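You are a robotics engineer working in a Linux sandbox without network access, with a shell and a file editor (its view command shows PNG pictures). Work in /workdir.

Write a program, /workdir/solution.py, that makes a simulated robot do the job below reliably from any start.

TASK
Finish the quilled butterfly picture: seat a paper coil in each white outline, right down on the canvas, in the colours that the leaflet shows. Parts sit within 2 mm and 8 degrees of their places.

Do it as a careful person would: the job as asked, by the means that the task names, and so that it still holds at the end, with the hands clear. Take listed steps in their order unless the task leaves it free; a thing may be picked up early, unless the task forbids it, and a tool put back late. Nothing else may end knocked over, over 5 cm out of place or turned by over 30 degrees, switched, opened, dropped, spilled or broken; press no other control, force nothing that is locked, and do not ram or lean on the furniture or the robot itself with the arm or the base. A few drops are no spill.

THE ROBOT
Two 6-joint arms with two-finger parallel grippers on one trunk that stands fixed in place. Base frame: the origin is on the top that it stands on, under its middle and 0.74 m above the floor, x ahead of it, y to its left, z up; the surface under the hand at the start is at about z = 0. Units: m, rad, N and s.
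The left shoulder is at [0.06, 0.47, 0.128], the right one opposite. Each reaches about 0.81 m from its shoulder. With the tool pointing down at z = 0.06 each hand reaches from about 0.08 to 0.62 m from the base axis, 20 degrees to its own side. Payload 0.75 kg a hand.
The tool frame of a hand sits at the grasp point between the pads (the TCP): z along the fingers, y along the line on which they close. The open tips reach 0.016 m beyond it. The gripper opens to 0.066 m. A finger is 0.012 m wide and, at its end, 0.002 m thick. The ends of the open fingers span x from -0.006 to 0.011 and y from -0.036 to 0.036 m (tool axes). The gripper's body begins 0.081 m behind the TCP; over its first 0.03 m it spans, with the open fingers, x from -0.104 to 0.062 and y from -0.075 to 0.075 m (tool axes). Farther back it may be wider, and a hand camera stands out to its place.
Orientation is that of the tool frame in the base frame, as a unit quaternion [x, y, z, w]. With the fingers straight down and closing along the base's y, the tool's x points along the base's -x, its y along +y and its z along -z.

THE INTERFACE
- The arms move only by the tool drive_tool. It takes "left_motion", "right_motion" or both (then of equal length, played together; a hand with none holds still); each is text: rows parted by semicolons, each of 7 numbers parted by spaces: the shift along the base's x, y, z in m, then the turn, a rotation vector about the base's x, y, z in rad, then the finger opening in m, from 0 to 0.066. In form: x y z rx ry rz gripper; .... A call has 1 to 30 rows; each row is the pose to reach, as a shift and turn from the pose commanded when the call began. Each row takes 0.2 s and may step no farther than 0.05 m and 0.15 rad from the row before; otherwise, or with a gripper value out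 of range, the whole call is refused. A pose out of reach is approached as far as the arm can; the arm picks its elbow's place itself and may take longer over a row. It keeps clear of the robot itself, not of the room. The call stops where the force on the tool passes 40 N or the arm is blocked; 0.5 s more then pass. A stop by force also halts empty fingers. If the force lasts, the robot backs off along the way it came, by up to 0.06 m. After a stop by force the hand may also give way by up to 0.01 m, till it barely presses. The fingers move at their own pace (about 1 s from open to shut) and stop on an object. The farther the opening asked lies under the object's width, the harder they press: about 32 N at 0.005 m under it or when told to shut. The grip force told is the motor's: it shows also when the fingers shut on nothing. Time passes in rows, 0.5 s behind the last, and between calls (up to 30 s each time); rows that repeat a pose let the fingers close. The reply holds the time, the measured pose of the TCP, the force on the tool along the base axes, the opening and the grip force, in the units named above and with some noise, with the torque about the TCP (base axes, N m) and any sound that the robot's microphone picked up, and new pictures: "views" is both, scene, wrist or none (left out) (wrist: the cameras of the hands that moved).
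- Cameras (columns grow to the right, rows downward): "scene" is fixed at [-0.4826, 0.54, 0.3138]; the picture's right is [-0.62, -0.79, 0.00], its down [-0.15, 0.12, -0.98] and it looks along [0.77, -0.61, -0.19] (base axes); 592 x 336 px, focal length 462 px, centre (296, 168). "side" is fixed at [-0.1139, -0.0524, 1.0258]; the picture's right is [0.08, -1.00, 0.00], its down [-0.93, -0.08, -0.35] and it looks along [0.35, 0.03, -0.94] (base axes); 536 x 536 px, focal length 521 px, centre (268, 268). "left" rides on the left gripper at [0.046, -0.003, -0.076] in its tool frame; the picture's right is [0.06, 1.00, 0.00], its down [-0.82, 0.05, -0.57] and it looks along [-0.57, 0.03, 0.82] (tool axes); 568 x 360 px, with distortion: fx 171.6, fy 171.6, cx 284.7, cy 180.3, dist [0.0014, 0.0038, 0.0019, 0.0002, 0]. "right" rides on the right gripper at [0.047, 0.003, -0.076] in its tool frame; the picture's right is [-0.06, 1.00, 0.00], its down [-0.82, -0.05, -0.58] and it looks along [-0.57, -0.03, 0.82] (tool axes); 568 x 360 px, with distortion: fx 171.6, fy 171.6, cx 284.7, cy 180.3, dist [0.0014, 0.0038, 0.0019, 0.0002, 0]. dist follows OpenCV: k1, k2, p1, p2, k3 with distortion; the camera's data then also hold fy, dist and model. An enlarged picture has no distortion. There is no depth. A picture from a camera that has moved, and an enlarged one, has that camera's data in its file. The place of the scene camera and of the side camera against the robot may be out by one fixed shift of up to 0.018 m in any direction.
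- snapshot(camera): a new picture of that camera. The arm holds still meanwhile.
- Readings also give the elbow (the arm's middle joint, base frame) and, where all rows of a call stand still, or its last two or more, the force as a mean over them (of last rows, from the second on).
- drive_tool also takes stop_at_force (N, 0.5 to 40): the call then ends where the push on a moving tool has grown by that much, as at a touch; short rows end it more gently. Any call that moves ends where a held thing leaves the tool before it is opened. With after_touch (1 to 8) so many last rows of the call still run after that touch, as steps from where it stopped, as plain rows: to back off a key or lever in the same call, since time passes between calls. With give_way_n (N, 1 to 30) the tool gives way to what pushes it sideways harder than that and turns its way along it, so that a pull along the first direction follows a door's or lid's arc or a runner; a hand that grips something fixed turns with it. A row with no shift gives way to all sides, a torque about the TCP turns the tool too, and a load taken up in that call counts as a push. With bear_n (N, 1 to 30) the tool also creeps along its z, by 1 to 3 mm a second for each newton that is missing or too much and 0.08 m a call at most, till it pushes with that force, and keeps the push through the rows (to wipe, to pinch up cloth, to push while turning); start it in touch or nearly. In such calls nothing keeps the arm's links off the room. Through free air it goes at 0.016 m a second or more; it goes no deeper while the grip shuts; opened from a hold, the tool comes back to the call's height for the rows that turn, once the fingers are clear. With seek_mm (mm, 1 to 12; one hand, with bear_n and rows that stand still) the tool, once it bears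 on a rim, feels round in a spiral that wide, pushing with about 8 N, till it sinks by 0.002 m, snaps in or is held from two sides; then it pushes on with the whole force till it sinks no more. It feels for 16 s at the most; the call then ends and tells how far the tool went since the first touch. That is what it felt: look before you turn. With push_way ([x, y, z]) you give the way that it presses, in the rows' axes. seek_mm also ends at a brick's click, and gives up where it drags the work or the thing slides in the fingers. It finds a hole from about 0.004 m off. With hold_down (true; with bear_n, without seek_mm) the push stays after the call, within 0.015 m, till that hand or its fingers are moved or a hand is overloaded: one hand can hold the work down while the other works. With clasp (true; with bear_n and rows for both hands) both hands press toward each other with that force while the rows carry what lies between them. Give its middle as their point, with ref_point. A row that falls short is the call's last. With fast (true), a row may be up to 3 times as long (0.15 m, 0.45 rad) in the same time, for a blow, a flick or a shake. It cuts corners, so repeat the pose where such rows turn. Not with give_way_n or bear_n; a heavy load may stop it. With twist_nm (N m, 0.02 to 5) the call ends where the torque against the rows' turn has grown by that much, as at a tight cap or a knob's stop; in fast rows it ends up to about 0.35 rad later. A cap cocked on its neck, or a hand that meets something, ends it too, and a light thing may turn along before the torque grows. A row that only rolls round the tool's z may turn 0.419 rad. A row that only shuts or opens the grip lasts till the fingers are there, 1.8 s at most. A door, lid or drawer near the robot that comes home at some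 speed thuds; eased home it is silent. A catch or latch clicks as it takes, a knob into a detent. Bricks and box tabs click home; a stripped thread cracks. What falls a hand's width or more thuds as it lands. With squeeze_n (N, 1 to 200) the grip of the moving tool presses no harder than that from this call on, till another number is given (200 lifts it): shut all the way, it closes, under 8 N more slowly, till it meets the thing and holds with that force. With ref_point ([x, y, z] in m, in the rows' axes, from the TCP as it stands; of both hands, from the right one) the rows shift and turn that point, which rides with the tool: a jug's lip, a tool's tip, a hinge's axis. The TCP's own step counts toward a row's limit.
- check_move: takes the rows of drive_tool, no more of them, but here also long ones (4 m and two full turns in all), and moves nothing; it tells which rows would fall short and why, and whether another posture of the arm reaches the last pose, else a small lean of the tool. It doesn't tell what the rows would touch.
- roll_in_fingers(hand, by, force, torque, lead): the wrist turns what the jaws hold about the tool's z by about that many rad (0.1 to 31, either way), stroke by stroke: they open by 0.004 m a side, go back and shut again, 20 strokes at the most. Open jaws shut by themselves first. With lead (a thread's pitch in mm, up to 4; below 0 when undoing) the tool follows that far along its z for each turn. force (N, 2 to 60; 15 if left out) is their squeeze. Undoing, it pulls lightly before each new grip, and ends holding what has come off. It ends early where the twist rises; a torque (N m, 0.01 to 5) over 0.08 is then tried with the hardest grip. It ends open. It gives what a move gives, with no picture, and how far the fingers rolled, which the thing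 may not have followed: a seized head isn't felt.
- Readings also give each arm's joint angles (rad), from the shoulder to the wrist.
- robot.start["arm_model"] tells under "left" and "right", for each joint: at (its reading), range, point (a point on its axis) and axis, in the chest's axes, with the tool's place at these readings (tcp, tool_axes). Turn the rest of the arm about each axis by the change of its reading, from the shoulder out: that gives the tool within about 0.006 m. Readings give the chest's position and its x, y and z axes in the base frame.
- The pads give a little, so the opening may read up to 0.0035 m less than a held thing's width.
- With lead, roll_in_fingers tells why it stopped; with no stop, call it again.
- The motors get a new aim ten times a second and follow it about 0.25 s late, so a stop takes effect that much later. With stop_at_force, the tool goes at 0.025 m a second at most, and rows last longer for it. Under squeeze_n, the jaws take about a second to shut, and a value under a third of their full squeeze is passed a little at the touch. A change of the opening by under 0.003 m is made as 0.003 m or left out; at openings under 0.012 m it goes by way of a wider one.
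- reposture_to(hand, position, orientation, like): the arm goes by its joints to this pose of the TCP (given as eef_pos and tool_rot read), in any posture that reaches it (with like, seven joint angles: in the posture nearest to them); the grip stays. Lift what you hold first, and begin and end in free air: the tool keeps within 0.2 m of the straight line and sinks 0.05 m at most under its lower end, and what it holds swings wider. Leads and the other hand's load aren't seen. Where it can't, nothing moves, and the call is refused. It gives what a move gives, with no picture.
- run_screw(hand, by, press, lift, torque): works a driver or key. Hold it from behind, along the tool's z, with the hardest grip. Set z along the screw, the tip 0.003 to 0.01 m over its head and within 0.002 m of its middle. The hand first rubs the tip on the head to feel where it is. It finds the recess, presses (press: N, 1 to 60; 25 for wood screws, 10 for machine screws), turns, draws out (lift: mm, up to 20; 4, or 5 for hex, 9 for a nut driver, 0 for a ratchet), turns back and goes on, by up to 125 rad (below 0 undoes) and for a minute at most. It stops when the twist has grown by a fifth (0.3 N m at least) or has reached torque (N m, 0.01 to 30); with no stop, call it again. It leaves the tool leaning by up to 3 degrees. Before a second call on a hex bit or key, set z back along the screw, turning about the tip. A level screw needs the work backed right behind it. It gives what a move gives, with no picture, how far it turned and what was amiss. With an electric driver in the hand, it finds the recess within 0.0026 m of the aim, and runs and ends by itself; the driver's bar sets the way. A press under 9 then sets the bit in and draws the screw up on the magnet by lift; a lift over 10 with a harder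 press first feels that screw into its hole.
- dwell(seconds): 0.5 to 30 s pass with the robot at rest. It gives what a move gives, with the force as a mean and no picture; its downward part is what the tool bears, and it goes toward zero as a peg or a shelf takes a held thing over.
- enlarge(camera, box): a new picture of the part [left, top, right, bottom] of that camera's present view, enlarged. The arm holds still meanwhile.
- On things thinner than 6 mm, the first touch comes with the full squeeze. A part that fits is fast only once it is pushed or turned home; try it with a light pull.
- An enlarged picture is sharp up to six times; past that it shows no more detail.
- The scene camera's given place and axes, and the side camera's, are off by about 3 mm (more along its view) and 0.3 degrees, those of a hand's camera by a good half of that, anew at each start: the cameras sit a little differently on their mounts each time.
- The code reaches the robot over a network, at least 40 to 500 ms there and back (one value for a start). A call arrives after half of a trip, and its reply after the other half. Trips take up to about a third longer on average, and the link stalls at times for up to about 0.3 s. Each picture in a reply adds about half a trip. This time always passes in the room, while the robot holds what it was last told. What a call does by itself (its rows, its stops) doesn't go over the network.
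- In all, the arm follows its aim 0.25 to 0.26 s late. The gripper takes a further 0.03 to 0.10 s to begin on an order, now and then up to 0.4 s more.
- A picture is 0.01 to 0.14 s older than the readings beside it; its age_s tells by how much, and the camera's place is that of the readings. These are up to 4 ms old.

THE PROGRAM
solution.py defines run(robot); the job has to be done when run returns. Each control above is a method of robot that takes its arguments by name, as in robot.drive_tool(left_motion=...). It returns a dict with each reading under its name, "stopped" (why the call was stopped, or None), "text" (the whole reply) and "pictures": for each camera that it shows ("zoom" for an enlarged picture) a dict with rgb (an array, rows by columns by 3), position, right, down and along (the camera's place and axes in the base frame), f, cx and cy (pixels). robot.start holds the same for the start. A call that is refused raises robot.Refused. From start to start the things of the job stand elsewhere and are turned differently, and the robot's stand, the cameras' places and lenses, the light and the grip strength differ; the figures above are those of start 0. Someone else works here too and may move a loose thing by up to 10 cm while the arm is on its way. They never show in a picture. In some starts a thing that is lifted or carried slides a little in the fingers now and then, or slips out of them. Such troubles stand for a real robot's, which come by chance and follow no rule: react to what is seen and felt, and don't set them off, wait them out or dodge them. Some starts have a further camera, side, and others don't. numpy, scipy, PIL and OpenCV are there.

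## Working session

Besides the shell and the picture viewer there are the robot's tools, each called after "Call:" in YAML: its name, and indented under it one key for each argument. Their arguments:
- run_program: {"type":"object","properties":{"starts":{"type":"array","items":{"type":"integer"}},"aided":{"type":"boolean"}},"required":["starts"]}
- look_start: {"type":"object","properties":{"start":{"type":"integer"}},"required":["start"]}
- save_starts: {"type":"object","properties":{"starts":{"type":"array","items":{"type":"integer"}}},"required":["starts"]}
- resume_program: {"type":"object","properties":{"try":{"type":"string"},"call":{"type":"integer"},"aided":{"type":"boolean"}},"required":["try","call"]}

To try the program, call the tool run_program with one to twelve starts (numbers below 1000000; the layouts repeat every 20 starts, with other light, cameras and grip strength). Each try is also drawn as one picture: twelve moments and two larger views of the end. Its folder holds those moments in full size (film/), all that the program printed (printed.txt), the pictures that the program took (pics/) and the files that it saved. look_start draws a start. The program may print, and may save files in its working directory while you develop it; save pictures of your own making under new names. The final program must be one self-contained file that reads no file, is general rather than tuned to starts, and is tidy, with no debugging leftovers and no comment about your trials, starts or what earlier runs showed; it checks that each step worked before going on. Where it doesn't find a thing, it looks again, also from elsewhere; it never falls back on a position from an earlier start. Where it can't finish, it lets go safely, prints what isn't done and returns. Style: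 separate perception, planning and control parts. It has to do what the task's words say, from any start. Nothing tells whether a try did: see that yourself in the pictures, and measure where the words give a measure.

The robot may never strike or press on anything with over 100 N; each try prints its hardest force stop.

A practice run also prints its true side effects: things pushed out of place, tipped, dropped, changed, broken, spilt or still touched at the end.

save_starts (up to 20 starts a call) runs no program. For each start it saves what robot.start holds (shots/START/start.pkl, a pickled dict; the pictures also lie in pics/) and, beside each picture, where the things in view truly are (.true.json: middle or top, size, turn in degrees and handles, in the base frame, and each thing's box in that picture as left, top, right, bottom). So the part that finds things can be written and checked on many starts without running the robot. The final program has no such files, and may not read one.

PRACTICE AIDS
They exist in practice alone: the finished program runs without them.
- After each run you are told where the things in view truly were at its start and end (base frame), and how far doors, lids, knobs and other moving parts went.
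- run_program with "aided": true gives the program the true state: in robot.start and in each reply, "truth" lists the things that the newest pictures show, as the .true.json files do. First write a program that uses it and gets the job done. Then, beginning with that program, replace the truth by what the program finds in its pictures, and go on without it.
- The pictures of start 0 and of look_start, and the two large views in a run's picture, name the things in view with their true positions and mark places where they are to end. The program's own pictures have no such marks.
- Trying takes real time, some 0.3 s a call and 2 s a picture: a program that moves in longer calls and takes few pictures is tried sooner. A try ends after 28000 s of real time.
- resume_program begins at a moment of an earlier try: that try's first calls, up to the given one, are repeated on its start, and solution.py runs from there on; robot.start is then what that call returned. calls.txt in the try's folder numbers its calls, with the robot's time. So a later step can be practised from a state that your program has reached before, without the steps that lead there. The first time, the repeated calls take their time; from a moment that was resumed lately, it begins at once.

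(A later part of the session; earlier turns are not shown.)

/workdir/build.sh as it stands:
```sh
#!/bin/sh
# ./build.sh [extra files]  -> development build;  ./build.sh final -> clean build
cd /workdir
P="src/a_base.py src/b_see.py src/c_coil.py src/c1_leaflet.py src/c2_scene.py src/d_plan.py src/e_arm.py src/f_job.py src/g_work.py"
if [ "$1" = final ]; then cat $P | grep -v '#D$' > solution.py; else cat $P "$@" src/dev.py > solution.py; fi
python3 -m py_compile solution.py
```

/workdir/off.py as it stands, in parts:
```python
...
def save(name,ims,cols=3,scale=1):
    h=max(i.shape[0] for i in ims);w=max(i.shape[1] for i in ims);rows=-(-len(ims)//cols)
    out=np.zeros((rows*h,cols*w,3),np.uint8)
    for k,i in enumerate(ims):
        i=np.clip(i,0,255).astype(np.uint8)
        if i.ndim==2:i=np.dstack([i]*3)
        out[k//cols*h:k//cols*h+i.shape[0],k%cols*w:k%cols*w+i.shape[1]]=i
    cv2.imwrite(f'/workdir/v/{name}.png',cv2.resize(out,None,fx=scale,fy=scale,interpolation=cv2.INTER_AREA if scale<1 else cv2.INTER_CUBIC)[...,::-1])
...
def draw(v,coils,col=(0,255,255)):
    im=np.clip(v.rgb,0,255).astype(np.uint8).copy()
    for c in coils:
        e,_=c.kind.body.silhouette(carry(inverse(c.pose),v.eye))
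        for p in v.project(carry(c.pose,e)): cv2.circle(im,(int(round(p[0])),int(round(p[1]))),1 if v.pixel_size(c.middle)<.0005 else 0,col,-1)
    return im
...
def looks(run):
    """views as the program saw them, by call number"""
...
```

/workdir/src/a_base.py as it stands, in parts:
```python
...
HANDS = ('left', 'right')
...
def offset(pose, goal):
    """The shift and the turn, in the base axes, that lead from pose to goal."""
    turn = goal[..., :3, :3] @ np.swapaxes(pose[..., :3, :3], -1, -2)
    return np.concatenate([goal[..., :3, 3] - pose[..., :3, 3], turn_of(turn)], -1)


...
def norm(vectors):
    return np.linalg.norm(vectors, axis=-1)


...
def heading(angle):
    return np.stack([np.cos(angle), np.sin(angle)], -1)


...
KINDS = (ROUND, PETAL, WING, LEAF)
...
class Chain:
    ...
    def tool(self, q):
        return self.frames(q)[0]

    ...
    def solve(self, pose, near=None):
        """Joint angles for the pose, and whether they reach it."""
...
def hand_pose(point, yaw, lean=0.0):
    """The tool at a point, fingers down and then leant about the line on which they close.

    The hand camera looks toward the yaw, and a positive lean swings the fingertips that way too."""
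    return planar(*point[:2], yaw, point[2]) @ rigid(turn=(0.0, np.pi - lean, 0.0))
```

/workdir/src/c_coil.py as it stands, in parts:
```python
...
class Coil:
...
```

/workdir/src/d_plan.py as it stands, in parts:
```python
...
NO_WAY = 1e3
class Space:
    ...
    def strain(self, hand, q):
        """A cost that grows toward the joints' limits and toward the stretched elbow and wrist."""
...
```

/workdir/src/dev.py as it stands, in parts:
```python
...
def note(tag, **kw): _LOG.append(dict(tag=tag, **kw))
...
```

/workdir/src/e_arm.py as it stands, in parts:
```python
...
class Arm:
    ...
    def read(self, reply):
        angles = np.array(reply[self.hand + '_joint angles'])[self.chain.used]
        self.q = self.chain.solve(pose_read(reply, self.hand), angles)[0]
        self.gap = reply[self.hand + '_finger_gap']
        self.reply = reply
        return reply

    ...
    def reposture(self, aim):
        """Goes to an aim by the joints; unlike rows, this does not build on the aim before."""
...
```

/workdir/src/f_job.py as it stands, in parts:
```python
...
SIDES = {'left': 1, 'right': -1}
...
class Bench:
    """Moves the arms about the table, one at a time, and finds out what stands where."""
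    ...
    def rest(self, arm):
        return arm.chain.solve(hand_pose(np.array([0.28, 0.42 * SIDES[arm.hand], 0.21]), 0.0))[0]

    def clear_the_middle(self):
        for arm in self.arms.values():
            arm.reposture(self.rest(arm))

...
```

Call:
run_program:
  starts: [21,22,23,24,25,26,27,29,30,31]

```text
start 21: the program ran to its end; ended at 505 s after 336 calls; force stops 0; side effects: none; picture: runs/026_start21/film.png
truly, at the start (base frame, m): round coil middle [0.26, 0.214, 0.008], turned -163.0 degrees; petal coil middle [0.43, 0.324, 0.008], turned 156.0 degrees; petal coil middle [0.271, 0.338, 0.008], turned 109.0 degrees; petal coil middle [0.107, -0.221, 0.008], turned 42.0 degrees; petal coil middle [0.152, 0.255, 0.008], turned -93.0 degrees; petal coil middle [0.228, -0.362, 0.008], turned 21.0 degrees; petal coil middle [0.376, 0.204, 0.008], turned -134.0 degrees; leaf coil middle [0.245, -0.239, 0.008], turned -147.0 degrees; leaf coil middle [0.288, -0.362, 0.008], turned 85.0 degrees; wing coil middle [0.328, -0.207, 0.008], turned -174.0 degrees; wing coil middle [0.013, -0.241, 0.008], turned 10.0 degrees; outlined canvas middle [0.23, -0.03, 0.011], turned -90.0 degrees; leaflet middle [0.543, -0.092, 0.133], turned -87.0 degrees; dye tub middle [0.66, 0.27, 0.027], turned -105.0 degrees; quilling class sign middle [0.63, 0.42, 0.036], turned -74.0 degrees
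truly, at the end (base frame, m): round coil middle [0.251, 0.011, 0.025], turned 106.0 degrees; petal coil middle [0.21, 0.012, 0.025], turned -180.0 degrees; petal coil middle [0.273, 0.048, 0.025], turned 60.0 degrees; petal coil middle [0.293, 0.012, 0.025], turned 0.0 degrees; petal coil middle [0.273, -0.025, 0.025], turned -60.0 degrees; petal coil middle [0.23, 0.047, 0.025], turned 120.0 degrees; petal coil middle [0.231, -0.025, 0.025], turned -120.0 degrees; leaf coil middle [0.178, -0.077, 0.025], turned 125.0 degrees; leaf coil middle [0.155, -0.006, 0.025], turned 80.0 degrees; wing coil middle [0.265, -0.123, 0.025], turned -89.0 degrees; wing coil middle [0.282, -0.087, 0.025], turned 40.0 degrees; varnish tub middle [0.63, -0.49, 0.04], turned -90.0 degrees; ribbon reel middle [0.575, -0.59, 0.011], turned -90.0 degrees; quilling class sign middle [0.63, 0.42, 0.036], turned -74.0 degrees; dye tub middle [0.585, 0.605, 0.027], turned -60.0 degrees; ribbon reel middle [0.65, -0.39, 0.011], turned -90.0 degrees
# | 47 r0 -1.5 | 67 p5 2.1 0.2 | 94 p6 0.5 | 113 p3 h 0.3 | 138 p1 -0.7 | 157 w7 LOST | 164 l9 -0.2 | 183 p4 0.3 | 202 w8 -0.3 | 223 p2 0.1 | 243 l> | 259 l10 3.7 0.2 | 293 w> | 310 w7 -0.7 || 336 calls

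start 22: the program ran to its end; ended at 408 s after 284 calls; force stops 0; side effects: none; picture: runs/026_start22/film.png
truly, at the start (base frame, m): round coil middle [0.201, 0.142, 0.008], turned -11.0 degrees; petal coil middle [0.42, 0.323, 0.008], turned 89.0 degrees; petal coil middle [0.401, 0.21, 0.008], turned 77.0 degrees; petal coil middle [0.157, -0.15, 0.008], turned 67.0 degrees; petal coil middle [0.357, 0.339, 0.008], turned -91.0 degrees; petal coil middle [0.37, -0.294, 0.008], turned -94.0 degrees; petal coil middle [0.357, 0.149, 0.008], turned 180.0 degrees; leaf coil middle [0.453, -0.223, 0.008], turned 29.0 degrees; leaf coil middle [0.354, -0.383, 0.008], turned -20.0 degrees; wing coil middle [0.248, -0.206, 0.008], turned -176.0 degrees; wing coil middle [0.279, -0.403, 0.008], turned -64.0 degrees; outlined canvas middle [0.33, -0.03, 0.011], turned -90.0 degrees; leaflet middle [0.651, -0.027, 0.133], turned -83.0 degrees
truly, at the end (base frame, m): round coil middle [0.352, 0.013, 0.025], turned -101.0 degrees; petal coil middle [0.31, 0.012, 0.025], turned -180.0 degrees; petal coil middle [0.331, -0.023, 0.025], turned -119.0 degrees; petal coil middle [0.394, 0.013, 0.025], turned 0.0 degrees; petal coil middle [0.331, 0.049, 0.025], turned 119.0 degrees; petal coil middle [0.373, -0.023, 0.025], turned -60.0 degrees; petal coil middle [0.373, 0.048, 0.025], turned 60.0 degrees; leaf coil middle [0.255, -0.005, 0.025], turned 80.0 degrees; leaf coil middle [0.278, -0.076, 0.025], turned 125.0 degrees; wing coil middle [0.383, -0.085, 0.025], turned 40.0 degrees; wing coil middle [0.366, -0.122, 0.025], turned -90.0 degrees; outlined canvas middle [0.33, -0.029, 0.011], turned -90.0 degrees
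# | 49 r0 -1.5 | 69 p3 -0.9 | 89 p4 -0.1 | 110 p5 0.2 | 129 l9 -0.4 | 151 l10 2.6 -1.0 | 178 p1 0.3 | 197 w7 -0.2 | 217 w8 0.1 | 236 p6 1.2 | 257 p2 -0.5 || 284 calls

start 23: the program ran to its end; ended at 428 s after 308 calls; force stops 0; side effects: none; picture: runs/026_start23/film.png
truly, at the start (base frame, m): round coil middle [0.183, 0.195, 0.008], turned -7.0 degrees; petal coil middle [0.402, 0.251, 0.008], turned 3.0 degrees; petal coil middle [0.296, 0.334, 0.008], turned -133.0 degrees; petal coil middle [0.25, -0.192, 0.008], turned 91.0 degrees; petal coil middle [0.098, 0.188, 0.008], turned 58.0 degrees; petal coil middle [0.198, -0.271, 0.008], turned -69.0 degrees; petal coil middle [0.482, 0.113, 0.008], turned 85.0 degrees; leaf coil middle [0.47, -0.23, 0.008], turned -143.0 degrees; leaf coil middle [0.403, -0.388, 0.008], turned 130.0 degrees; wing coil middle [0.367, -0.172, 0.008], turned 161.0 degrees; wing coil middle [0.099, -0.22, 0.008], turned 34.0 degrees; outlined canvas middle [0.28, 0.02, 0.011], turned -90.0 degrees; leaflet middle [0.621, -0.04, 0.133], turned -90.0 degrees
truly, at the end (base frame, m): round coil middle [0.302, 0.063, 0.025], turned -98.0 degrees; petal coil middle [0.281, 0.099, 0.025], turned 120.0 degrees; petal coil middle [0.323, 0.099, 0.025], turned 59.0 degrees; petal coil middle [0.281, 0.026, 0.025], turned -120.0 degrees; petal coil middle [0.26, 0.062, 0.025], turned -180.0 degrees; petal coil middle [0.324, 0.026, 0.025], turned -60.0 degrees; petal coil middle [0.343, 0.063, 0.025], turned 0.0 degrees; leaf coil middle [0.205, 0.045, 0.025], turned -101.0 degrees; leaf coil middle [0.228, -0.026, 0.025], turned -55.0 degrees; wing coil middle [0.334, -0.036, 0.025], turned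 40.0 degrees; wing coil middle [0.316, -0.073, 0.025], turned -89.0 degrees; ribbon reel middle [0.625, -0.54, 0.011], turned -90.0 degrees; ribbon reel middle [0.61, -0.61, 0.011], turned -90.0 degrees; varnish tub middle [0.68, -0.44, 0.04], turned -90.0 degrees; quilling class sign middle [0.68, 0.47, 0.036], turned -74.0 degrees; outlined canvas middle [0.28, 0.021, 0.011], turned -90.0 degrees
# | 56 r0 -1.1 | 75 l9 0.0 | 97 w7 -0.4 | 118 p1 2.3 1.9 -0.6 | 153 p6 0.3 | 173 p4 -0.2 | 195 p3 0.1 | 215 l10 -0.5 | 236 p2 0.4 | 257 w8 -0.4 | 279 p5 0.4 || 308 calls

start 24: the program ran to its end; ended at 504 s after 283 calls; force stops 0; side effects: none; picture: runs/026_start24/film.png
truly, at the start (base frame, m): round coil middle [0.176, 0.19, 0.008], turned 42.0 degrees; petal coil middle [0.39, 0.302, 0.008], turned 168.0 degrees; petal coil middle [0.356, 0.235, 0.008], turned 140.0 degrees; petal coil middle [0.262, -0.212, 0.008], turned 41.0 degrees; petal coil middle [0.065, 0.299, 0.008], turned 27.0 degrees; petal coil middle [0.426, -0.2, 0.008], turned -22.0 degrees; petal coil middle [0.452, 0.152, 0.008], turned 172.0 degrees; leaf coil middle [0.339, -0.208, 0.008], turned -170.0 degrees; leaf coil middle [0.433, -0.309, 0.008], turned -60.0 degrees; wing coil middle [0.215, -0.152, 0.008], turned 6.0 degrees; wing coil middle [0.194, -0.224, 0.008], turned 148.0 degrees; outlined canvas middle [0.28, 0.02, 0.011], turned -90.0 degrees; leaflet middle [0.622, 0.038, 0.133], turned -84.0 degrees
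truly, at the end (base frame, m): round coil middle [0.302, 0.062, 0.025], turned -47.0 degrees; petal coil middle [0.281, 0.099, 0.025], turned 120.0 degrees; petal coil middle [0.344, 0.062, 0.025], turned 0.0 degrees; petal coil middle [0.281, 0.026, 0.025], turned -120.0 degrees; petal coil middle [0.261, 0.061, 0.025], turned -180.0 degrees; petal coil middle [0.324, 0.026, 0.025], turned -59.0 degrees; petal coil middle [0.323, 0.098, 0.025], turned 60.0 degrees; leaf coil middle [0.206, 0.044, 0.025], turned -100.0 degrees; leaf coil middle [0.228, -0.027, 0.025], turned 125.0 degrees; wing coil middle [0.333, -0.037, 0.025], turned 40.0 degrees; wing coil middle [0.317, -0.072, 0.025], turned -90.0 degrees; ribbon reel middle [0.625, -0.54, 0.011], turned -90.0 degrees; ribbon reel middle [0.61, -0.61, 0.011], turned -90.0 degrees; varnish tub middle [0.68, -0.44, 0.04], turned -90.0 degrees
# | 49 r0 LOST | 54 r0 -1.1 | 73 p4 -0.4 | 92 p2 -0.3 | 112 p3 -0.6 | 133 p1 -1.0 | 154 l9 -0.6 | 174 l10 -0.8 | 193 w7 -0.7 | 212 w8 0.2 | 232 p5 -0.2 | 254 p6 -0.3 || 283 calls

start 25: the program ran to its end; ended at 523 s after 322 calls; force stops 0; side effects: none; picture: runs/026_start25/film.png
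truly, at the start (base frame, m): round coil middle [0.236, 0.127, 0.008], turned 171.0 degrees; petal coil middle [0.332, 0.318, 0.008], turned 31.0 degrees; petal coil middle [0.14, 0.307, 0.008], turned -27.0 degrees; petal coil middle [0.038, -0.211, 0.008], turned -137.0 degrees; petal coil middle [0.009, 0.123, 0.008], turned -85.0 degrees; petal coil middle [0.11, -0.345, 0.008], turned -129.0 degrees; petal coil middle [0.314, 0.15, 0.008], turned 93.0 degrees; leaf coil middle [0.36, -0.219, 0.008], turned -73.0 degrees; leaf coil middle [0.258, -0.349, 0.008], turned 49.0 degrees; wing coil middle [0.149, -0.201, 0.008], turned 148.0 degrees; wing coil middle [0.177, -0.404, 0.008], turned 60.0 degrees; leaflet middle [0.528, -0.051, 0.133], turned -81.0 degrees; outlined canvas middle [0.18, -0.03, 0.011], turned -90.0 degrees; dye tub middle [0.61, 0.27, 0.027], turned -105.0 degrees; quilling class sign middle [0.58, 0.42, 0.036], turned -74.0 degrees; ribbon reel middle [0.6, -0.39, 0.011], turned -90.0 degrees
truly, at the end (base frame, m): round coil middle [0.202, 0.011, 0.025], turned 80.0 degrees; petal coil middle [0.223, -0.025, 0.025], turned -60.0 degrees; petal coil middle [0.223, 0.048, 0.025], turned 59.0 degrees; petal coil middle [0.181, -0.025, 0.025], turned -119.0 degrees; petal coil middle [0.181, 0.047, 0.025], turned 120.0 degrees; petal coil middle [0.11, -0.345, 0.008], turned -129.0 degrees; petal coil middle [0.244, 0.011, 0.025], turned 0.0 degrees; leaf coil middle [0.128, -0.078, 0.025], turned 125.0 degrees; leaf coil middle [0.105, -0.005, 0.025], turned 80.0 degrees; wing coil middle [0.233, -0.087, 0.025], turned 41.0 degrees; wing coil middle [0.177, -0.404, 0.008], turned 60.0 degrees; outlined canvas middle [0.18, -0.031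, 0.011], turned -90.0 degrees; quilling class sign middle [0.58, 0.42, 0.036], turned -74.0 degrees; dye tub middle [0.61, 0.27, 0.027], turned -105.0 degrees
e arm can: row 3 (row 3: the arm would meet the robot's body; short by 0.006 m and 0.0 rad)"]
# CUT 170 None ["right hand out of reach, approached as far as the arm can: row 2 (row 2: the arm would meet the robot's body; short by 0.004 m and 0.0 rad)"]
# CUT 172 None ["right hand out of reach, approached as far as the arm can: row 2 (row 2: the arm would meet the robot's body; short by 0.003 m and 0.0 rad)"]
# CUT 195 None ["right hand out of reach, approached as far as the arm can: row 19 (row 19: the arm would meet the robot's body; short by 0.006 m and 0.035 rad)"]
# CUT 296 None ["right hand out of reach, approached as far as the arm can: row 2 (row 2: the arm would meet the robot's body; short by 0.005 m and 0.0 rad)"]
# CUT 298 None ["right hand out of reach, approached as far as the arm can: row 3 (row 3: the arm would meet the robot's body; short by 0.006 m and 0.0 rad)"]
# CUT 300 None ["right hand out of reach, approached as far as the arm can: row 2 (row 2: the arm would meet the robot's body; short by 0.005 m and 0.0 rad)"]
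# CUT 305 None ["right hand out of reach, approached as far as the arm can: row 1 (row 1: the arm would meet the robot's body; short by 0.004 m and 0.0 rad)"]
# CUT 307 None ["right hand out of reach, approached as far as the arm can: row 3 (row 3: the arm would meet the robot's body; short by 0.006 m and 0.0 rad)"]
# CUT 309 None ["right hand out of reach, approached as far as the arm can: row 2 (row 2: the arm would meet the robot's body; short by 0.005 m and 0.0 rad)"]
# CUT 314 None ["right hand out of reach, approached as far as the arm can: row 1 (row 1: the arm would meet the robot's body; short by 0.003 m and 0.0 rad)"]
# CUT 316 None ["right hand out of reach, approached as far as the arm can: row 3 (row 3: the arm would meet the robot's body; short by 0.006 m and 0.0 rad)"]
# CUT 318 None ["right hand out of reach, approached as far as the arm can: row 2 (row 2: the arm would meet the robot's body; short by 0.005 m and 0.0 rad)"]
# CUT 321 None ["right hand out of reach, approached as far as the arm can: row 6 (row 6: the arm would meet the robot's body; short by 0.005 m and 0.017 rad)"]
Not done: it found no way there; nothing moved.
Not done: a petal outline has no coil.
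Not done: a wing outline has no coil.
# | 49 r0 -0.9 | 69 p1 -0.6 | 88 p2 0.0 | 107 p3 -1.0 | 126 w7 -0.4 | 148 w8 FAIL | 174 l9 -0.8 | 194 p5 FAIL | 196 p> | 214 p4 -0.2 | 234 l10 -0.5 | 254 p> | 271 p6 -0.1 | 291 w8 FAIL | 320 p5 || 321 calls

start 26: the program ran to its end; ended at 545 s after 338 calls; force stops 0; side effects: none; picture: runs/026_start26/film.png
truly, at the start (base frame, m): round coil middle [0.191, 0.278, 0.008], turned -173.0 degrees; petal coil middle [0.485, 0.422, 0.008], turned 67.0 degrees; petal coil middle [0.346, 0.4, 0.008], turned -44.0 degrees; petal coil middle [0.182, -0.127, 0.008], turned 154.0 degrees; petal coil middle [0.114, 0.256, 0.008], turned 78.0 degrees; petal coil middle [0.331, -0.192, 0.008], turned -58.0 degrees; petal coil middle [0.518, 0.309, 0.008], turned -28.0 degrees; leaf coil middle [0.517, -0.008, 0.008], turned -72.0 degrees; leaf coil middle [0.432, -0.137, 0.008], turned -171.0 degrees; wing coil middle [0.299, -0.101, 0.008], turned -162.0 degrees; wing coil middle [0.171, -0.276, 0.008], turned 9.0 degrees; ribbon reel middle [0.66, -0.56, 0.011], turned -90.0 degrees; ribbon reel middle [0.675, -0.49, 0.011], turned -90.0 degrees; varnish tub middle [0.73, -0.39, 0.04], turned -90.0 degrees; ribbon reel middle [0.735, -0.545, 0.011], turned -90.0 degrees; quilling class sign middle [0.73, 0.52, 0.036], turned -74.0 degrees
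truly, at the end (base frame, m): round coil middle [0.352, 0.112, 0.025], turned 99.0 degrees; petal coil middle [0.373, 0.076, 0.025], turned -60.0 degrees; petal coil middle [0.393, 0.112, 0.025], turned 1.0 degrees; petal coil middle [0.331, 0.075, 0.025], turned -120.0 degrees; petal coil middle [0.331, 0.149, 0.025], turned 120.0 degrees; petal coil middle [0.311, 0.112, 0.025], turned -180.0 degrees; petal coil middle [0.373, 0.148, 0.025], turned 60.0 degrees; leaf coil middle [0.256, 0.094, 0.025], turned 80.0 degrees; leaf coil middle [0.278, 0.023, 0.025], turned 125.0 degrees; wing coil middle [0.366, -0.023, 0.025], turned -90.0 degrees; wing coil middle [0.383, 0.014, 0.025], turned 40.0 degrees; outlined canvas middle [0.33, 0.07, 0.011], turned -90.0 degrees
# | 47 r0 -0.8 | 67 p2 -0.5 | 89 p3 0.1 | 109 p1 1.0 | 129 l9 -0.3 | 150 w8 -0.3 | 169 p4 0.4 | 189 w7 LOST | 194 w7 -0.2 | 213 l10 FAIL | 234 p> | 252 p5 0.2 | 272 p> | 290 p6 0.4 | 309 l10 0.4 || 338 calls

start 27: the program ran to its end; ended at 1425 s after 1364 calls; force stops 0; side effects: none; picture: runs/026_start27/film.png
truly, at the start (base frame, m): round coil middle [0.208, 0.171, 0.008], turned -116.0 degrees; petal coil middle [0.443, 0.219, 0.008], turned 178.0 degrees; petal coil middle [0.344, 0.304, 0.008], turned -172.0 degrees; petal coil middle [0.017, -0.2, 0.008], turned 117.0 degrees; petal coil middle [0.322, 0.164, 0.008], turned 1.0 degrees; petal coil middle [0.257, -0.435, 0.008], turned -18.0 degrees; petal coil middle [0.348, 0.243, 0.008], turned -13.0 degrees; leaf coil middle [0.292, -0.228, 0.008], turned 149.0 degrees; leaf coil middle [0.228, -0.322, 0.008], turned 0.0 degrees; wing coil middle [0.213, -0.253, 0.008], turned -69.0 degrees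; wing coil middle [0.026, -0.327, 0.008], turned 22.0 degrees; leaflet middle [0.55, -0.11, 0.133], turned -101.0 degrees; outlined canvas middle [0.23, -0.03, 0.011], turned -90.0 degrees; dye tub middle [0.66, 0.27, 0.027], turned -105.0 degrees
truly, at the end (base frame, m): round coil middle [0.252, 0.012, 0.025], turned 155.0 degrees; petal coil middle [0.273, -0.025, 0.025], turned -60.0 degrees; petal coil middle [0.272, 0.049, 0.025], turned 60.0 degrees; petal coil middle [0.231, -0.025, 0.025], turned -120.0 degrees; petal coil middle [0.231, 0.048, 0.025], turned 120.0 degrees; petal coil middle [0.21, 0.012, 0.025], turned 180.0 degrees; petal coil middle [0.294, 0.012, 0.025], turned 0.0 degrees; leaf coil middle [0.155, -0.005, 0.025], turned 79.0 degrees; leaf coil middle [0.178, -0.077, 0.025], turned -55.0 degrees; wing coil middle [0.266, -0.123, 0.025], turned -90.0 degrees; wing coil middle [0.026, -0.327, 0.008], turned 22.0 degrees; ribbon reel middle [0.575, -0.59, 0.011], turned -90.0 degrees; varnish tub middle [0.63, -0.49, 0.04], turned -90.0 degrees; quilling class sign middle [0.63, 0.42, 0.036], turned -74.0 degrees; dye tub middle [0.585, 0.605, 0.027], turned -60.0 degrees; dye tub middle [0.625, 0.55, 0.027], turned -100.0 degrees
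he robot's body; short by 0.004 m and 0.0 rad)"]
# CUT 1329 None ["right hand out of reach, approached as far as the arm can: row 3 (row 3: the arm would meet the robot's body; short by 0.007 m and 0.0 rad)"]
# CUT 1333 None ["right hand out of reach, approached as far as the arm can: row 1 (row 1: the arm would meet the robot's body; short by 0.004 m and 0.0 rad)"]
# CUT 1335 None ["right hand out of reach, approached as far as the arm can: row 3 (row 3: the arm would meet the robot's body; short by 0.006 m and 0.0 rad)"]
# CUT 1338 None ["right hand out of reach, approached as far as the arm can: row 3 (row 3: the arm would meet the robot's body; short by 0.006 m and 0.0 rad)"]
# CUT 1341 None ["right hand out of reach, approached as far as the arm can: row 4 (row 4: the arm would meet the robot's body; short by 0.004 m and 0.0 rad)"]
# CUT 1343 None ["right hand out of reach, approached as far as the arm can: row 3 (row 3: the arm would meet the robot's body; short by 0.004 m and 0.0 rad)"]
# CUT 1345 None ["right hand out of reach, approached as far as the arm can: row 2 (row 2: the arm would meet the robot's body; short by 0.005 m and 0.0 rad)"]
# CUT 1348 None ["right hand out of reach, approached as far as the arm can: row 3 (row 3: the arm would meet the robot's body; short by 0.005 m and 0.0 rad)"]
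# CUT 1351 None ["right hand out of reach, approached as far as the arm can: row 3 (row 3: the arm would meet the robot's body; short by 0.004 m and 0.0 rad)"]
# CUT 1353 None ["right hand out of reach, approached as far as the arm can: row 2 (row 2: the arm would meet the robot's body; short by 0.003 m and 0.0 rad)"]
# CUT 1355 None ["right hand out of reach, approached as far as the arm can: row 3 (row 3: the arm would meet the robot's body; short by 0.007 m and 0.0 rad)"]
Not done: a wing outline has no coil.
# | 47 r0 -0.7 | 67 p1 -0.5 | 87 p2 2.9 0.0 | 114 p4 4.8 -0.0 | 143 p3 -0.2 | 163 w8 -0.1 | 184 p5 -0.0 | 204 l9 -0.6 | 223 w7 FAIL | 252 l> | 268 l10 -1.1 | 288 p> | 306 p6 -0.3 | 327 w7 FAIL | 359 w7 FAIL | 392 w7 FAIL | 424 w7 FAIL | 457 w7 FAIL | 489 w7 FAIL | 522 w7 FAIL | 554 w7 FAIL | 587 w7 FAIL | 619 w7 FAIL | 651 w7 FAIL | 684 w7 FAIL | 717 w7 FAIL | 749 w7 FAIL | 782 w7 FAIL | 814 w7 FAIL | 846 w7 FAIL | 878 w7 FAIL | 910 w7 FAIL | 942 w7 FAIL | 975 w7 FAIL | 1007 w7 FAIL | 1040 w7 FAIL | 1072 w7 FAIL | 1105 w7 FAIL | 1137 w7 FAIL | 1170 w7 FAIL | 1202 w7 FAIL | 1234 w7 FAIL | 1266 w7 FAIL | 1299 w7 FAIL | 1325 w7 FAIL || 1364 calls

start 29: the program ran to its end; ended at 457 s after 327 calls; force stops 0; side effects: none; picture: runs/026_start29/film.png
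truly, at the start (base frame, m): round coil middle [0.128, 0.158, 0.008], turned -100.0 degrees; petal coil middle [0.376, 0.282, 0.008], turned 135.0 degrees; petal coil middle [0.307, 0.253, 0.008], turned 33.0 degrees; petal coil middle [0.184, -0.227, 0.008], turned 108.0 degrees; petal coil middle [0.236, 0.264, 0.008], turned -71.0 degrees; petal coil middle [0.222, -0.391, 0.008], turned 73.0 degrees; petal coil middle [0.346, 0.178, 0.008], turned 82.0 degrees; leaf coil middle [0.403, -0.191, 0.008], turned -137.0 degrees; leaf coil middle [0.317, -0.36, 0.008], turned 76.0 degrees; wing coil middle [0.345, -0.264, 0.008], turned 89.0 degrees; wing coil middle [0.003, -0.133, 0.008], turned 8.0 degrees; outlined canvas middle [0.23, -0.03, 0.011], turned -90.0 degrees; leaflet middle [0.575, -0.043, 0.133], turned -96.0 degrees; dye tub middle [0.66, 0.27, 0.027], turned -105.0 degrees; quilling class sign middle [0.63, 0.42, 0.036], turned -74.0 degrees
truly, at the end (base frame, m): round coil middle [0.252, 0.013, 0.025], turned 171.0 degrees; petal coil middle [0.232, 0.049, 0.025], turned 120.0 degrees; petal coil middle [0.273, 0.049, 0.025], turned 60.0 degrees; petal coil middle [0.231, -0.024, 0.025], turned -119.0 degrees; petal coil middle [0.273, -0.023, 0.025], turned -60.0 degrees; petal coil middle [0.211, 0.013, 0.025], turned -180.0 degrees; petal coil middle [0.293, 0.012, 0.025], turned 0.0 degrees; leaf coil middle [0.178, -0.077, 0.025], turned 125.0 degrees; leaf coil middle [0.155, -0.004, 0.025], turned 80.0 degrees; wing coil middle [0.283, -0.086, 0.025], turned 40.0 degrees; wing coil middle [0.266, -0.122, 0.025], turned -90.0 degrees; quilling class sign middle [0.63, 0.42, 0.036], turned -74.0 degrees; ribbon reel middle [0.575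, -0.59, 0.011], turned -90.0 degrees; dye tub middle [0.585, 0.605, 0.027], turned -60.0 degrees; varnish tub middle [0.63, -0.49, 0.04], turned -90.0 degrees; dye tub middle [0.625, 0.55, 0.027], turned -100.0 degrees
# | 47 r0 -1.0 | 67 p2 0.2 | 86 p4 -0.1 | 106 p3 -0.2 | 125 p1 -0.6 | 144 w7 0.2 | 164 l9 -0.4 | 183 p5 -0.6 | 202 p6 0.1 | 222 l> | 238 l10 FAIL | 261 w> | 280 w8 -0.3 | 299 l10 -0.5 || 327 calls

start 30: the program ran to its end; ended at 389 s after 299 calls; force stops 0; side effects: none; picture: runs/026_start30/film.png
truly, at the start (base frame, m): round coil middle [0.332, 0.235, 0.008], turned 109.0 degrees; petal coil middle [0.402, 0.409, 0.008], turned -130.0 degrees; petal coil middle [0.222, 0.351, 0.008], turned -1.0 degrees; petal coil middle [0.109, -0.033, 0.008], turned -73.0 degrees; petal coil middle [0.225, 0.231, 0.008], turned -4.0 degrees; petal coil middle [0.2, -0.313, 0.008], turned -36.0 degrees; petal coil middle [0.402, 0.193, 0.008], turned 75.0 degrees; leaf coil middle [0.383, -0.14, 0.008], turned 52.0 degrees; leaf coil middle [0.33, -0.266, 0.008], turned -32.0 degrees; wing coil middle [0.248, -0.218, 0.008], turned 44.0 degrees; wing coil middle [0.103, -0.246, 0.008], turned -57.0 degrees; leaflet middle [0.538, -0.036, 0.133], turned -90.0 degrees; outlined canvas middle [0.28, 0.02, 0.011], turned -90.0 degrees
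truly, at the end (base frame, m): round coil middle [0.302, 0.062, 0.025], turned 15.0 degrees; petal coil middle [0.26, 0.063, 0.025], turned 180.0 degrees; petal coil middle [0.323, 0.099, 0.025], turned 60.0 degrees; petal coil middle [0.282, 0.026, 0.025], turned -120.0 degrees; petal coil middle [0.281, 0.098, 0.025], turned 120.0 degrees; petal coil middle [0.323, 0.027, 0.025], turned -60.0 degrees; petal coil middle [0.344, 0.062, 0.025], turned -1.0 degrees; leaf coil middle [0.228, -0.026, 0.025], turned -55.0 degrees; leaf coil middle [0.205, 0.046, 0.025], turned -100.0 degrees; wing coil middle [0.332, -0.036, 0.025], turned 40.0 degrees; wing coil middle [0.316, -0.072, 0.025], turned -90.0 degrees; ribbon reel middle [0.625, -0.54, 0.011], turned -90.0 degrees; ribbon reel middle [0.61, -0.61, 0.011], turned -90.0 degrees; varnish tub middle [0.68, -0.44, 0.04], turned -90.0 degrees; quilling class sign middle [0.68, 0.47, 0.036], turned -74.0 degrees; outlined canvas middle [0.28, 0.021, 0.011], turned -90.0 degrees
# | 49 r0 5.3 0.4 | 77 p5 0.1 | 97 p3 0.1 | 117 p4 0.2 | 137 l9 -0.4 | 157 w7 -0.2 | 176 p1 -0.2 | 195 l10 -0.5 | 215 w8 0.0 | 234 p2 0.7 | 254 p> | 272 p6 0.3 || 299 calls

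start 31: the program ran to its end; ended at 500 s after 335 calls; force stops 0; side effects: none; picture: runs/026_start31/film.png
truly, at the start (base frame, m): round coil middle [0.088, 0.223, 0.008], turned 60.0 degrees; petal coil middle [0.312, 0.272, 0.008], turned 178.0 degrees; petal coil middle [0.231, 0.281, 0.008], turned -147.0 degrees; petal coil middle [-0.018, -0.164, 0.008], turned 13.0 degrees; petal coil middle [0.028, 0.195, 0.008], turned -92.0 degrees; petal coil middle [0.125, -0.292, 0.008], turned -19.0 degrees; petal coil middle [0.296, 0.215, 0.008], turned 70.0 degrees; leaf coil middle [0.357, -0.158, 0.008], turned 173.0 degrees; leaf coil middle [0.293, -0.25, 0.008], turned 155.0 degrees; wing coil middle [0.178, -0.211, 0.008], turned 4.0 degrees; wing coil middle [0.227, -0.439, 0.008], turned 123.0 degrees; outlined canvas middle [0.18, -0.03, 0.011], turned -90.0 degrees; leaflet middle [0.506, -0.089, 0.133], turned -93.0 degrees; dye tub middle [0.61, 0.27, 0.027], turned -105.0 degrees; quilling class sign middle [0.58, 0.42, 0.036], turned -74.0 degrees
truly, at the end (base frame, m): round coil middle [0.202, 0.012, 0.025], turned -31.0 degrees; petal coil middle [0.181, 0.048, 0.025], turned 119.0 degrees; petal coil middle [0.244, 0.012, 0.025], turned -1.0 degrees; petal coil middle [-0.018, -0.164, 0.008], turned 13.0 degrees; petal coil middle [0.028, 0.195, 0.008], turned -92.0 degrees; petal coil middle [0.223, -0.025, 0.025], turned -59.0 degrees; petal coil middle [0.223, 0.049, 0.025], turned 60.0 degrees; leaf coil middle [0.357, -0.158, 0.008], turned 173.0 degrees; leaf coil middle [0.293, -0.25, 0.008], turned 155.0 degrees; wing coil middle [0.233, -0.087, 0.025], turned 40.0 degrees; wing coil middle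 [0.227, -0.439, 0.008], turned 123.0 degrees; varnish tub middle [0.58, -0.49, 0.04], turned -90.0 degrees; ribbon reel middle [0.525, -0.59, 0.011], turned -90.0 degrees; quilling class sign middle [0.58, 0.42, 0.036], turned -74.0 degrees; ribbon reel middle [0.6, -0.39, 0.011], turned -90.0 degrees; ribbon reel middle [0.51, -0.66, 0.011], turned -90.0 degrees
Not done: a petal outline has no coil.
Not done: a petal outline has no coil.
Not done: a wing outline has no coil.
Not done: a leaf outline has no coil.
Not done: a leaf outline has no coil.
# | 47 r0 -1.4 | 67 p2 -0.5 | 88 p3 -0.1 | 107 p4 -0.1 | 127 w7 LOST | 132 w7 -0.0 | 152 p1 -0.1 | 171 w8 LOST | 176 w8 LOST | 180 w8 LOST | 184 w8 LOST | 188 w8 LOST | 192 w8 LOST | 196 w8 LOST | 200 w8 LOST | 204 w8 LOST | 208 w8 LOST | 212 w8 LOST | 218 w8 LOST | 222 w8 LOST | 226 w8 LOST | 230 w8 LOST | 234 w8 LOST | 238 w8 LOST | 242 w8 LOST | 246 w8 LOST | 250 w8 LOST | 256 w8 LOST | 260 w8 LOST | 264 w8 LOST | 268 w8 LOST | 272 w8 LOST | 276 w8 LOST | 280 w8 LOST | 284 w8 LOST | 288 w8 LOST | 292 w8 LOST | 296 w8 LOST | 300 w8 LOST | 304 w8 LOST | 308 w8 LOST | 312 w8 LOST | 316 w8 LOST | 320 w8 LOST | 324 w8 LOST || 335 calls
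```

```bash
cd /workdir; sed -n '/===== 148/,/===== 174/p' runs/026_start25/trace.txt | cut -c1-190 | head -24; grep -A3 '===== 194\|===== 320' runs/026_start25/trace.txt | cut -c1-190; echo; sed -n '/===== 223/,/===== 252/p' runs/026_start27/trace.txt | cut -c1-190 | head -12;echo; grep -A1 '===== 17[16]' runs/026_start31/trace.txt; echo;  sed -n '/===== 213/,/===== 234/p' runs/026_start26/trace.txt | cut -c1-190;  sed -n '/===== 238/,/===== 261/p' runs/026_start29/trace.txt | cut -c1-190
```

```text
===== 148 right wing orange cost 0.00 8 [ 186.69 -401.31   -0.58   -0.     -0.   -116.87] [  -1.     0.    24.5 -180.     0.     0. ]
    150 fit (53, 0.72) [-0.94  0.86  0.34 -0.06 -0.04 -1.65]
# CUT 151 None ["right hand out of reach, approached as far as the arm can: row 2 (row 2: the arm would meet the robot's body; short by 0.005 m and 0.017 rad)"]
    153 fit (53, 0.75) [-0.28 -0.58  0.4  -0.04 -0.02  0.26]
    stage [ -2.14  -3.79 -29.86  -0.02  -0.17  -0.37]
# CUT 154 None ["right hand out of reach, approached as far as the arm can: row 3 (row 3: the arm would meet the robot's body; short by 0.006 m and 0.0 rad)"]
# CUT 156 None ["right hand out of reach, approached as far as the arm can: row 3 (row 3: the arm would meet the robot's body; short by 0.007 m and 0.0 rad)"]
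    down [ -5.23  -4.92 -23.32  -1.02   0.74  -0.33]
# CUT 158 None ["right hand out of reach, approached as far as the arm can: row 2 (row 2: the arm would meet the robot's body; short by 0.004 m and 0.0 rad)"]
    down [ -6.33  -5.78 -21.48  -1.54   1.49  -0.3 ]
# CUT 161 None ["right hand out of reach, approached as far as the arm can: row 2 (row 2: the arm would meet the robot's body; short by 0.006 m and 0.017 rad)"]
    163 fit (53, 0.77) [-0.05 -0.19  0.17 -0.03 -0.05  0.07]
    stage [ -3.49  -3.22 -30.06  -0.97   0.92   0.32]
# CUT 165 None ["right hand out of reach, approached as far as the arm can: row 2 (row 2: the arm would meet the robot's body; short by 0.007 m and 0.0 rad)"]
    167 fit (53, 0.75) [-0.17 -0.06  0.18 -0.03 -0.04 -0.38]
    stage [ -2.85  -2.65 -31.91  -0.61   0.64   0.16]
# CUT 168 None ["right hand out of reach, approached as far as the arm can: row 3 (row 3: the arm would meet the robot's body; short by 0.006 m and 0.0 rad)"]
# CUT 170 None ["right hand out of reach, approached as far as the arm can: row 2 (row 2: the arm would meet the robot's body; short by 0.004 m and 0.0 rad)"]
    down [ -5.28  -4.35 -26.1   -1.51   2.27   0.21]
# CUT 172 None ["right hand out of reach, approached as far as the arm can: row 2 (row 2: the arm would meet the robot's body; short by 0.003 m and 0.0 rad)"]
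    down [ -6.28  -5.33 -24.38  -1.93   2.65  -0.01]
===== 174 right leaf green cost 0.11 9 [ 363.6  -219.15   -0.58    0.      0.    108.39] [   2.12    0.     25.07   -0.   -171.41   -0.  ]
===== 194 right petal pink cost 0.45 5 [ 109.48 -355.4    -0.58    0.      0.     51.23] [   3.24    0.     25.26   -0.   -162.81   -0.  ]
# CUT 195 None ["right hand out of reach, approached as far as the arm can: row 19 (row 19: the arm would meet the robot's body; short by 0.006 m and 0.035 rad)"]
===== 196 left petal pink cost 7.77 None [ 12.96 113.13  -0.58   0.     0.    96.35] [   9.87   -5.01   22.14 -103.28  103.28   38.88]
    200 fit (53, 1.0) [-1.35  0.3  -0.68  0.02 -0.04 -0.8 ]
--
===== 320 right petal pink cost 0.80 5 [ 109.48 -355.4    -0.58    0.      0.     51.23] [   4.      0.     25.18   -0.   -157.08   -0.  ]
# CUT 321 None ["right hand out of reach, approached as far as the arm can: row 6 (row 6: the arm would meet the robot's body; short by 0.005 m and 0.017 rad)"]
Not done: it found no way there; nothing moved.
Not done: a petal outline has no coil.

===== 223 right wing orange cost 1.71 7 [  25.39 -328.3     0.35   -0.     -0.   -158.74] [ -4.77   0.    24.94 174.4   -0.    44.53]
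    225 fit (53, 0.92) [ 2.41 -0.23  0.49 -0.01 -0.01  0.67]
    227 fit (53, 0.91) [-0.23 -0.43  0.31 -0.   -0.01  0.1 ]
    stage [ -0.64  -0.15 -19.54  -0.15   0.11   0.14]
# CUT 228 None ["right hand out of reach, approached as far as the arm can: row 1 (row 1: the arm would meet the robot's body; short by 0.004 m and 0.0 rad)"]
# CUT 230 None ["right hand out of reach, approached as far as the arm can: row 3 (row 3: the arm would meet the robot's body; short by 0.006 m and 0.0 rad)"]
    down [ -2.1   -2.37 -12.48  -0.76   0.38  -0.05]
# CUT 232 None ["right hand out of reach, approached as far as the arm can: row 3 (row 3: the arm would meet the robot's body; short by 0.007 m and 0.0 rad)"]
    down [-2.11 -2.73 -8.11 -1.03  0.54  0.07]
# CUT 235 None ["right hand out of reach, approached as far as the arm can: row 3 (row 3: the arm would meet the robot's body; short by 0.005 m and 0.0 rad)"]
    237 fit (53, 0.91) [-0.11 -0.03  0.06 -0.   -0.   -0.13]
    stage [ -1.01  -0.48 -21.75  -0.3    0.23  -0.06]

===== 171 right wing orange cost 0.00 8 [ 223.84 -438.26    0.11    0.      0.    -57.48] [  1.    0.   24.5   0.  180.    0. ]
    174 fit None None
===== 176 right wing orange cost 0.00 8 [ 224.01 -437.29    0.11    0.      0.    -57.48] [  1.    0.   24.5   0.  180.    0. ]
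    178 fit None None

===== 213 left leaf green cost 1.33 10 [519.21  -4.68   0.41   0.     0.   110.01] [   4.77    0.     24.94   -0.   -151.35   -0.  ]
    216 fit (58, 1.0) [ 2.12 -1.37 -0.    0.    0.   -1.2 ]
    218 fit (58, 1.0) [ 0.3  -0.68 -0.05 -0.    0.    0.09]
    stage [  0.76   0.4  -19.13  -0.21   0.12   0.08]
    down [-1.31 -0.87  0.7   0.37  0.71 -0.38]
    grip 0.0195 19.3
    222 fit (38, 1.0) [ 1.35  0.34 -0.6   0.09  0.03 -0.16]
  -- 223 [0. 0.]
    226 fit (38, 0.95) [-0.01 -0.07 -0.02  0.03 -0.01 -0.16]
    canvas (65, 1.0) [ 1.96 -1.6  -0.57 -0.04  0.02  0.07]
    lower [-1.06 -0.65  6.35 -0.36 -0.25 -0.04] [1.6, -1.5, 3.5]
    lower [ 0.41 -1.64 -0.18 -0.53 -0.02  0.1 ] [0.7, -0.3, 8.7]
    234 fit (58, 1.0) [ 1.6  -0.81 -0.56  0.01 -0.    0.3 ]
===== 234 right petal pink cost 2.57 None [ 340.56 -202.03    0.41    0.      0.    122.52] [   2.12    0.     22.07   -0.   -171.41   -0.  ]
===== 238 left leaf green cost 0.72 10 [390.56 -50.37  -1.06   0.     0.   149.39] [   3.24    0.     25.26   -0.   -162.81   -0.  ]
    243 fit (58, 1.0) [-0.54  2.31  0.27 -0.   -0.    0.86]
    245 fit (58, 1.0) [ 0.75  0.09  0.17 -0.   -0.    0.13]
    stage [  2.37   0.11 -20.1    0.06  -0.11   0.29]
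    down [ 0.1  -0.15  1.44 -0.1  -0.19  0.46]
    grip 0.0198 18.4
    249 fit (37, 1.0) [ 0.64  0.22 -0.14  0.03  0.04 -0.09]
  -- 250 [0. 0.]
    254 fit (38, 1.0) [ 0.03  0.11  0.2   0.25 -0.06 -0.06]
    canvas None None
    lower [-0.21  0.95  5.77 -0.2  -0.19 -0.17] [0.4, -1.4, 2.7]
    lower [-0.05  0.06 -0.74 -0.09 -0.17 -0.21] [1.1, -1.1, 5.4]
    261 fit (58, 1.0) [-1.72 -0.04  2.11  0.73  3.27 -0.06]
===== 261 right wing orange cost 5.15 None [  13.4  -131.45   -0.1    -0.     -0.   -169.78] [ -4.92   0.95  22.14  13.17 138.23  -4.96]
```

```bash
cd /workdir && cat > mv.py <<'EOF'
# python3 mv.py run:call run:call ... -> v/a.png with the expected (cyan) and fitted (white) coil drawn
exec(open('/workdir/off.py').read())
KK={k.name:k for k in KINDS};ims=[];cache={}
for a in sys.argv[1:]:
    run,ns=a.split(':')
    if run not in cache: cache[run]=looks(run)
    L,cal,V=cache[run];n=0;E={}
    for e in L[1:]:
        if 'kw' in e: n+=1
        if e['tag']=='coil': E.setdefault(n,[]).append(e)
    for n in map(int,ns.split(',')):
        n=min(k for k in V if k>=n);v=V[n];keep=v.rgb
        for e in E.get(n,[])[-1:]:
            v.rgb=draw(v,[Coil(KK[e['kind']],e['colour'],e['before'])])
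            if e['pose'] is not None: v.rgb=draw(v,[Coil(KK[e['kind']],e['colour'],e['pose'])],(255,255,255))
        im=np.clip(v.rgb,0,255).astype(np.uint8).copy();v.rgb=keep
        cv2.putText(im,run[4:]+' %d'%n,(5,20),0,.6,(255,255,255),2);ims.append(im)
save('a',ims,min(3,len(ims)),.8 if len(ims)>2 else 1)
EOF
python3 mv.py 026_start31:172,175,177 026_start21:158,162 026_start24:50
```

```text
(no output)
```

View /workdir/v/a.png

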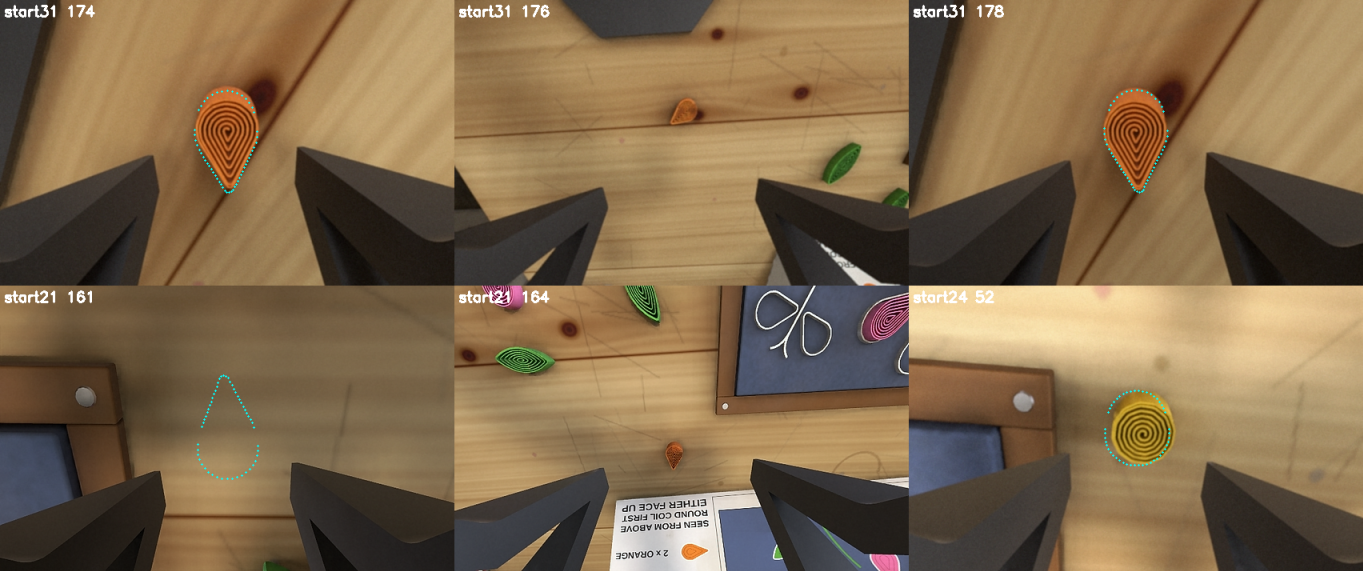

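```bash
cd /workdir && cat > src/x13.py <<'EOF'


def run(robot):
    b=Bench(robot);b.clear_the_middle();rng=np.random.default_rng(int(abs(robot.start['left_eef_pos'][0])*1e5))
    for hand in HANDS:
        arm=b.arms[hand];ch=arm.chain;s=SIDES[hand]
        hub=ch.solve(hand_pose(np.array([0.25,0.27*s,0.16]),0.0))[0];arm.reposture(hub);n=0
        while n<260:
            trunk=n%4==3
            if trunk:
                centre=np.zeros(2);bear=s*rng.uniform(-.3,1.75);far,near=.24,.05
            else:
                centre=ch.shoulder[:2];bear=-s*rng.uniform(-.2,1.95);far,near=.27,.08
            yaw=rng.uniform(-np.pi,np.pi);lean=rng.choice([0,0,rng.uniform(-.6,.6),rng.uniform(-.6,1.0)]);z=rng.choice([.02,.02,.02,.06,.1]);op=rng.choice([.035,.04,.066])
            poses=np.array([hand_pose(np.r_[centre+r*heading(bear),z],yaw,lean) for r in np.linspace(far,near,20)])
            q0,ok=ch.solve(poses[0])
            if not ok or b.space.strain(hand,q0[None])[0]>=NO_WAY: continue
            way=ch.tool(np.linspace(hub,q0,10)[1:-1]);allp=np.vstack([way,poses])
            rows=offset(ch.tool(hub),allp)
            if norm(rows[:,3:]).max()>3.0: continue
            text=';'.join(' '.join('%.5f'%v for v in(*row,op)) for row in rows)
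            n+=1
            try: r=robot.check_move(**{hand+'_motion':text})['text']
            except robot.Refused as e: r='REFUSED '+str(e)
            note('probe',hand=hand,trunk=trunk,poses=allp,q0=q0,op=op,text=r,yaw=yaw,lean=lean,z=z,bear=bear)
            if n<4: print('#',r[:700])
        arm.reposture(b.rest(arm))
EOF
./build.sh src/x13.py
```

```text
(no output)
```

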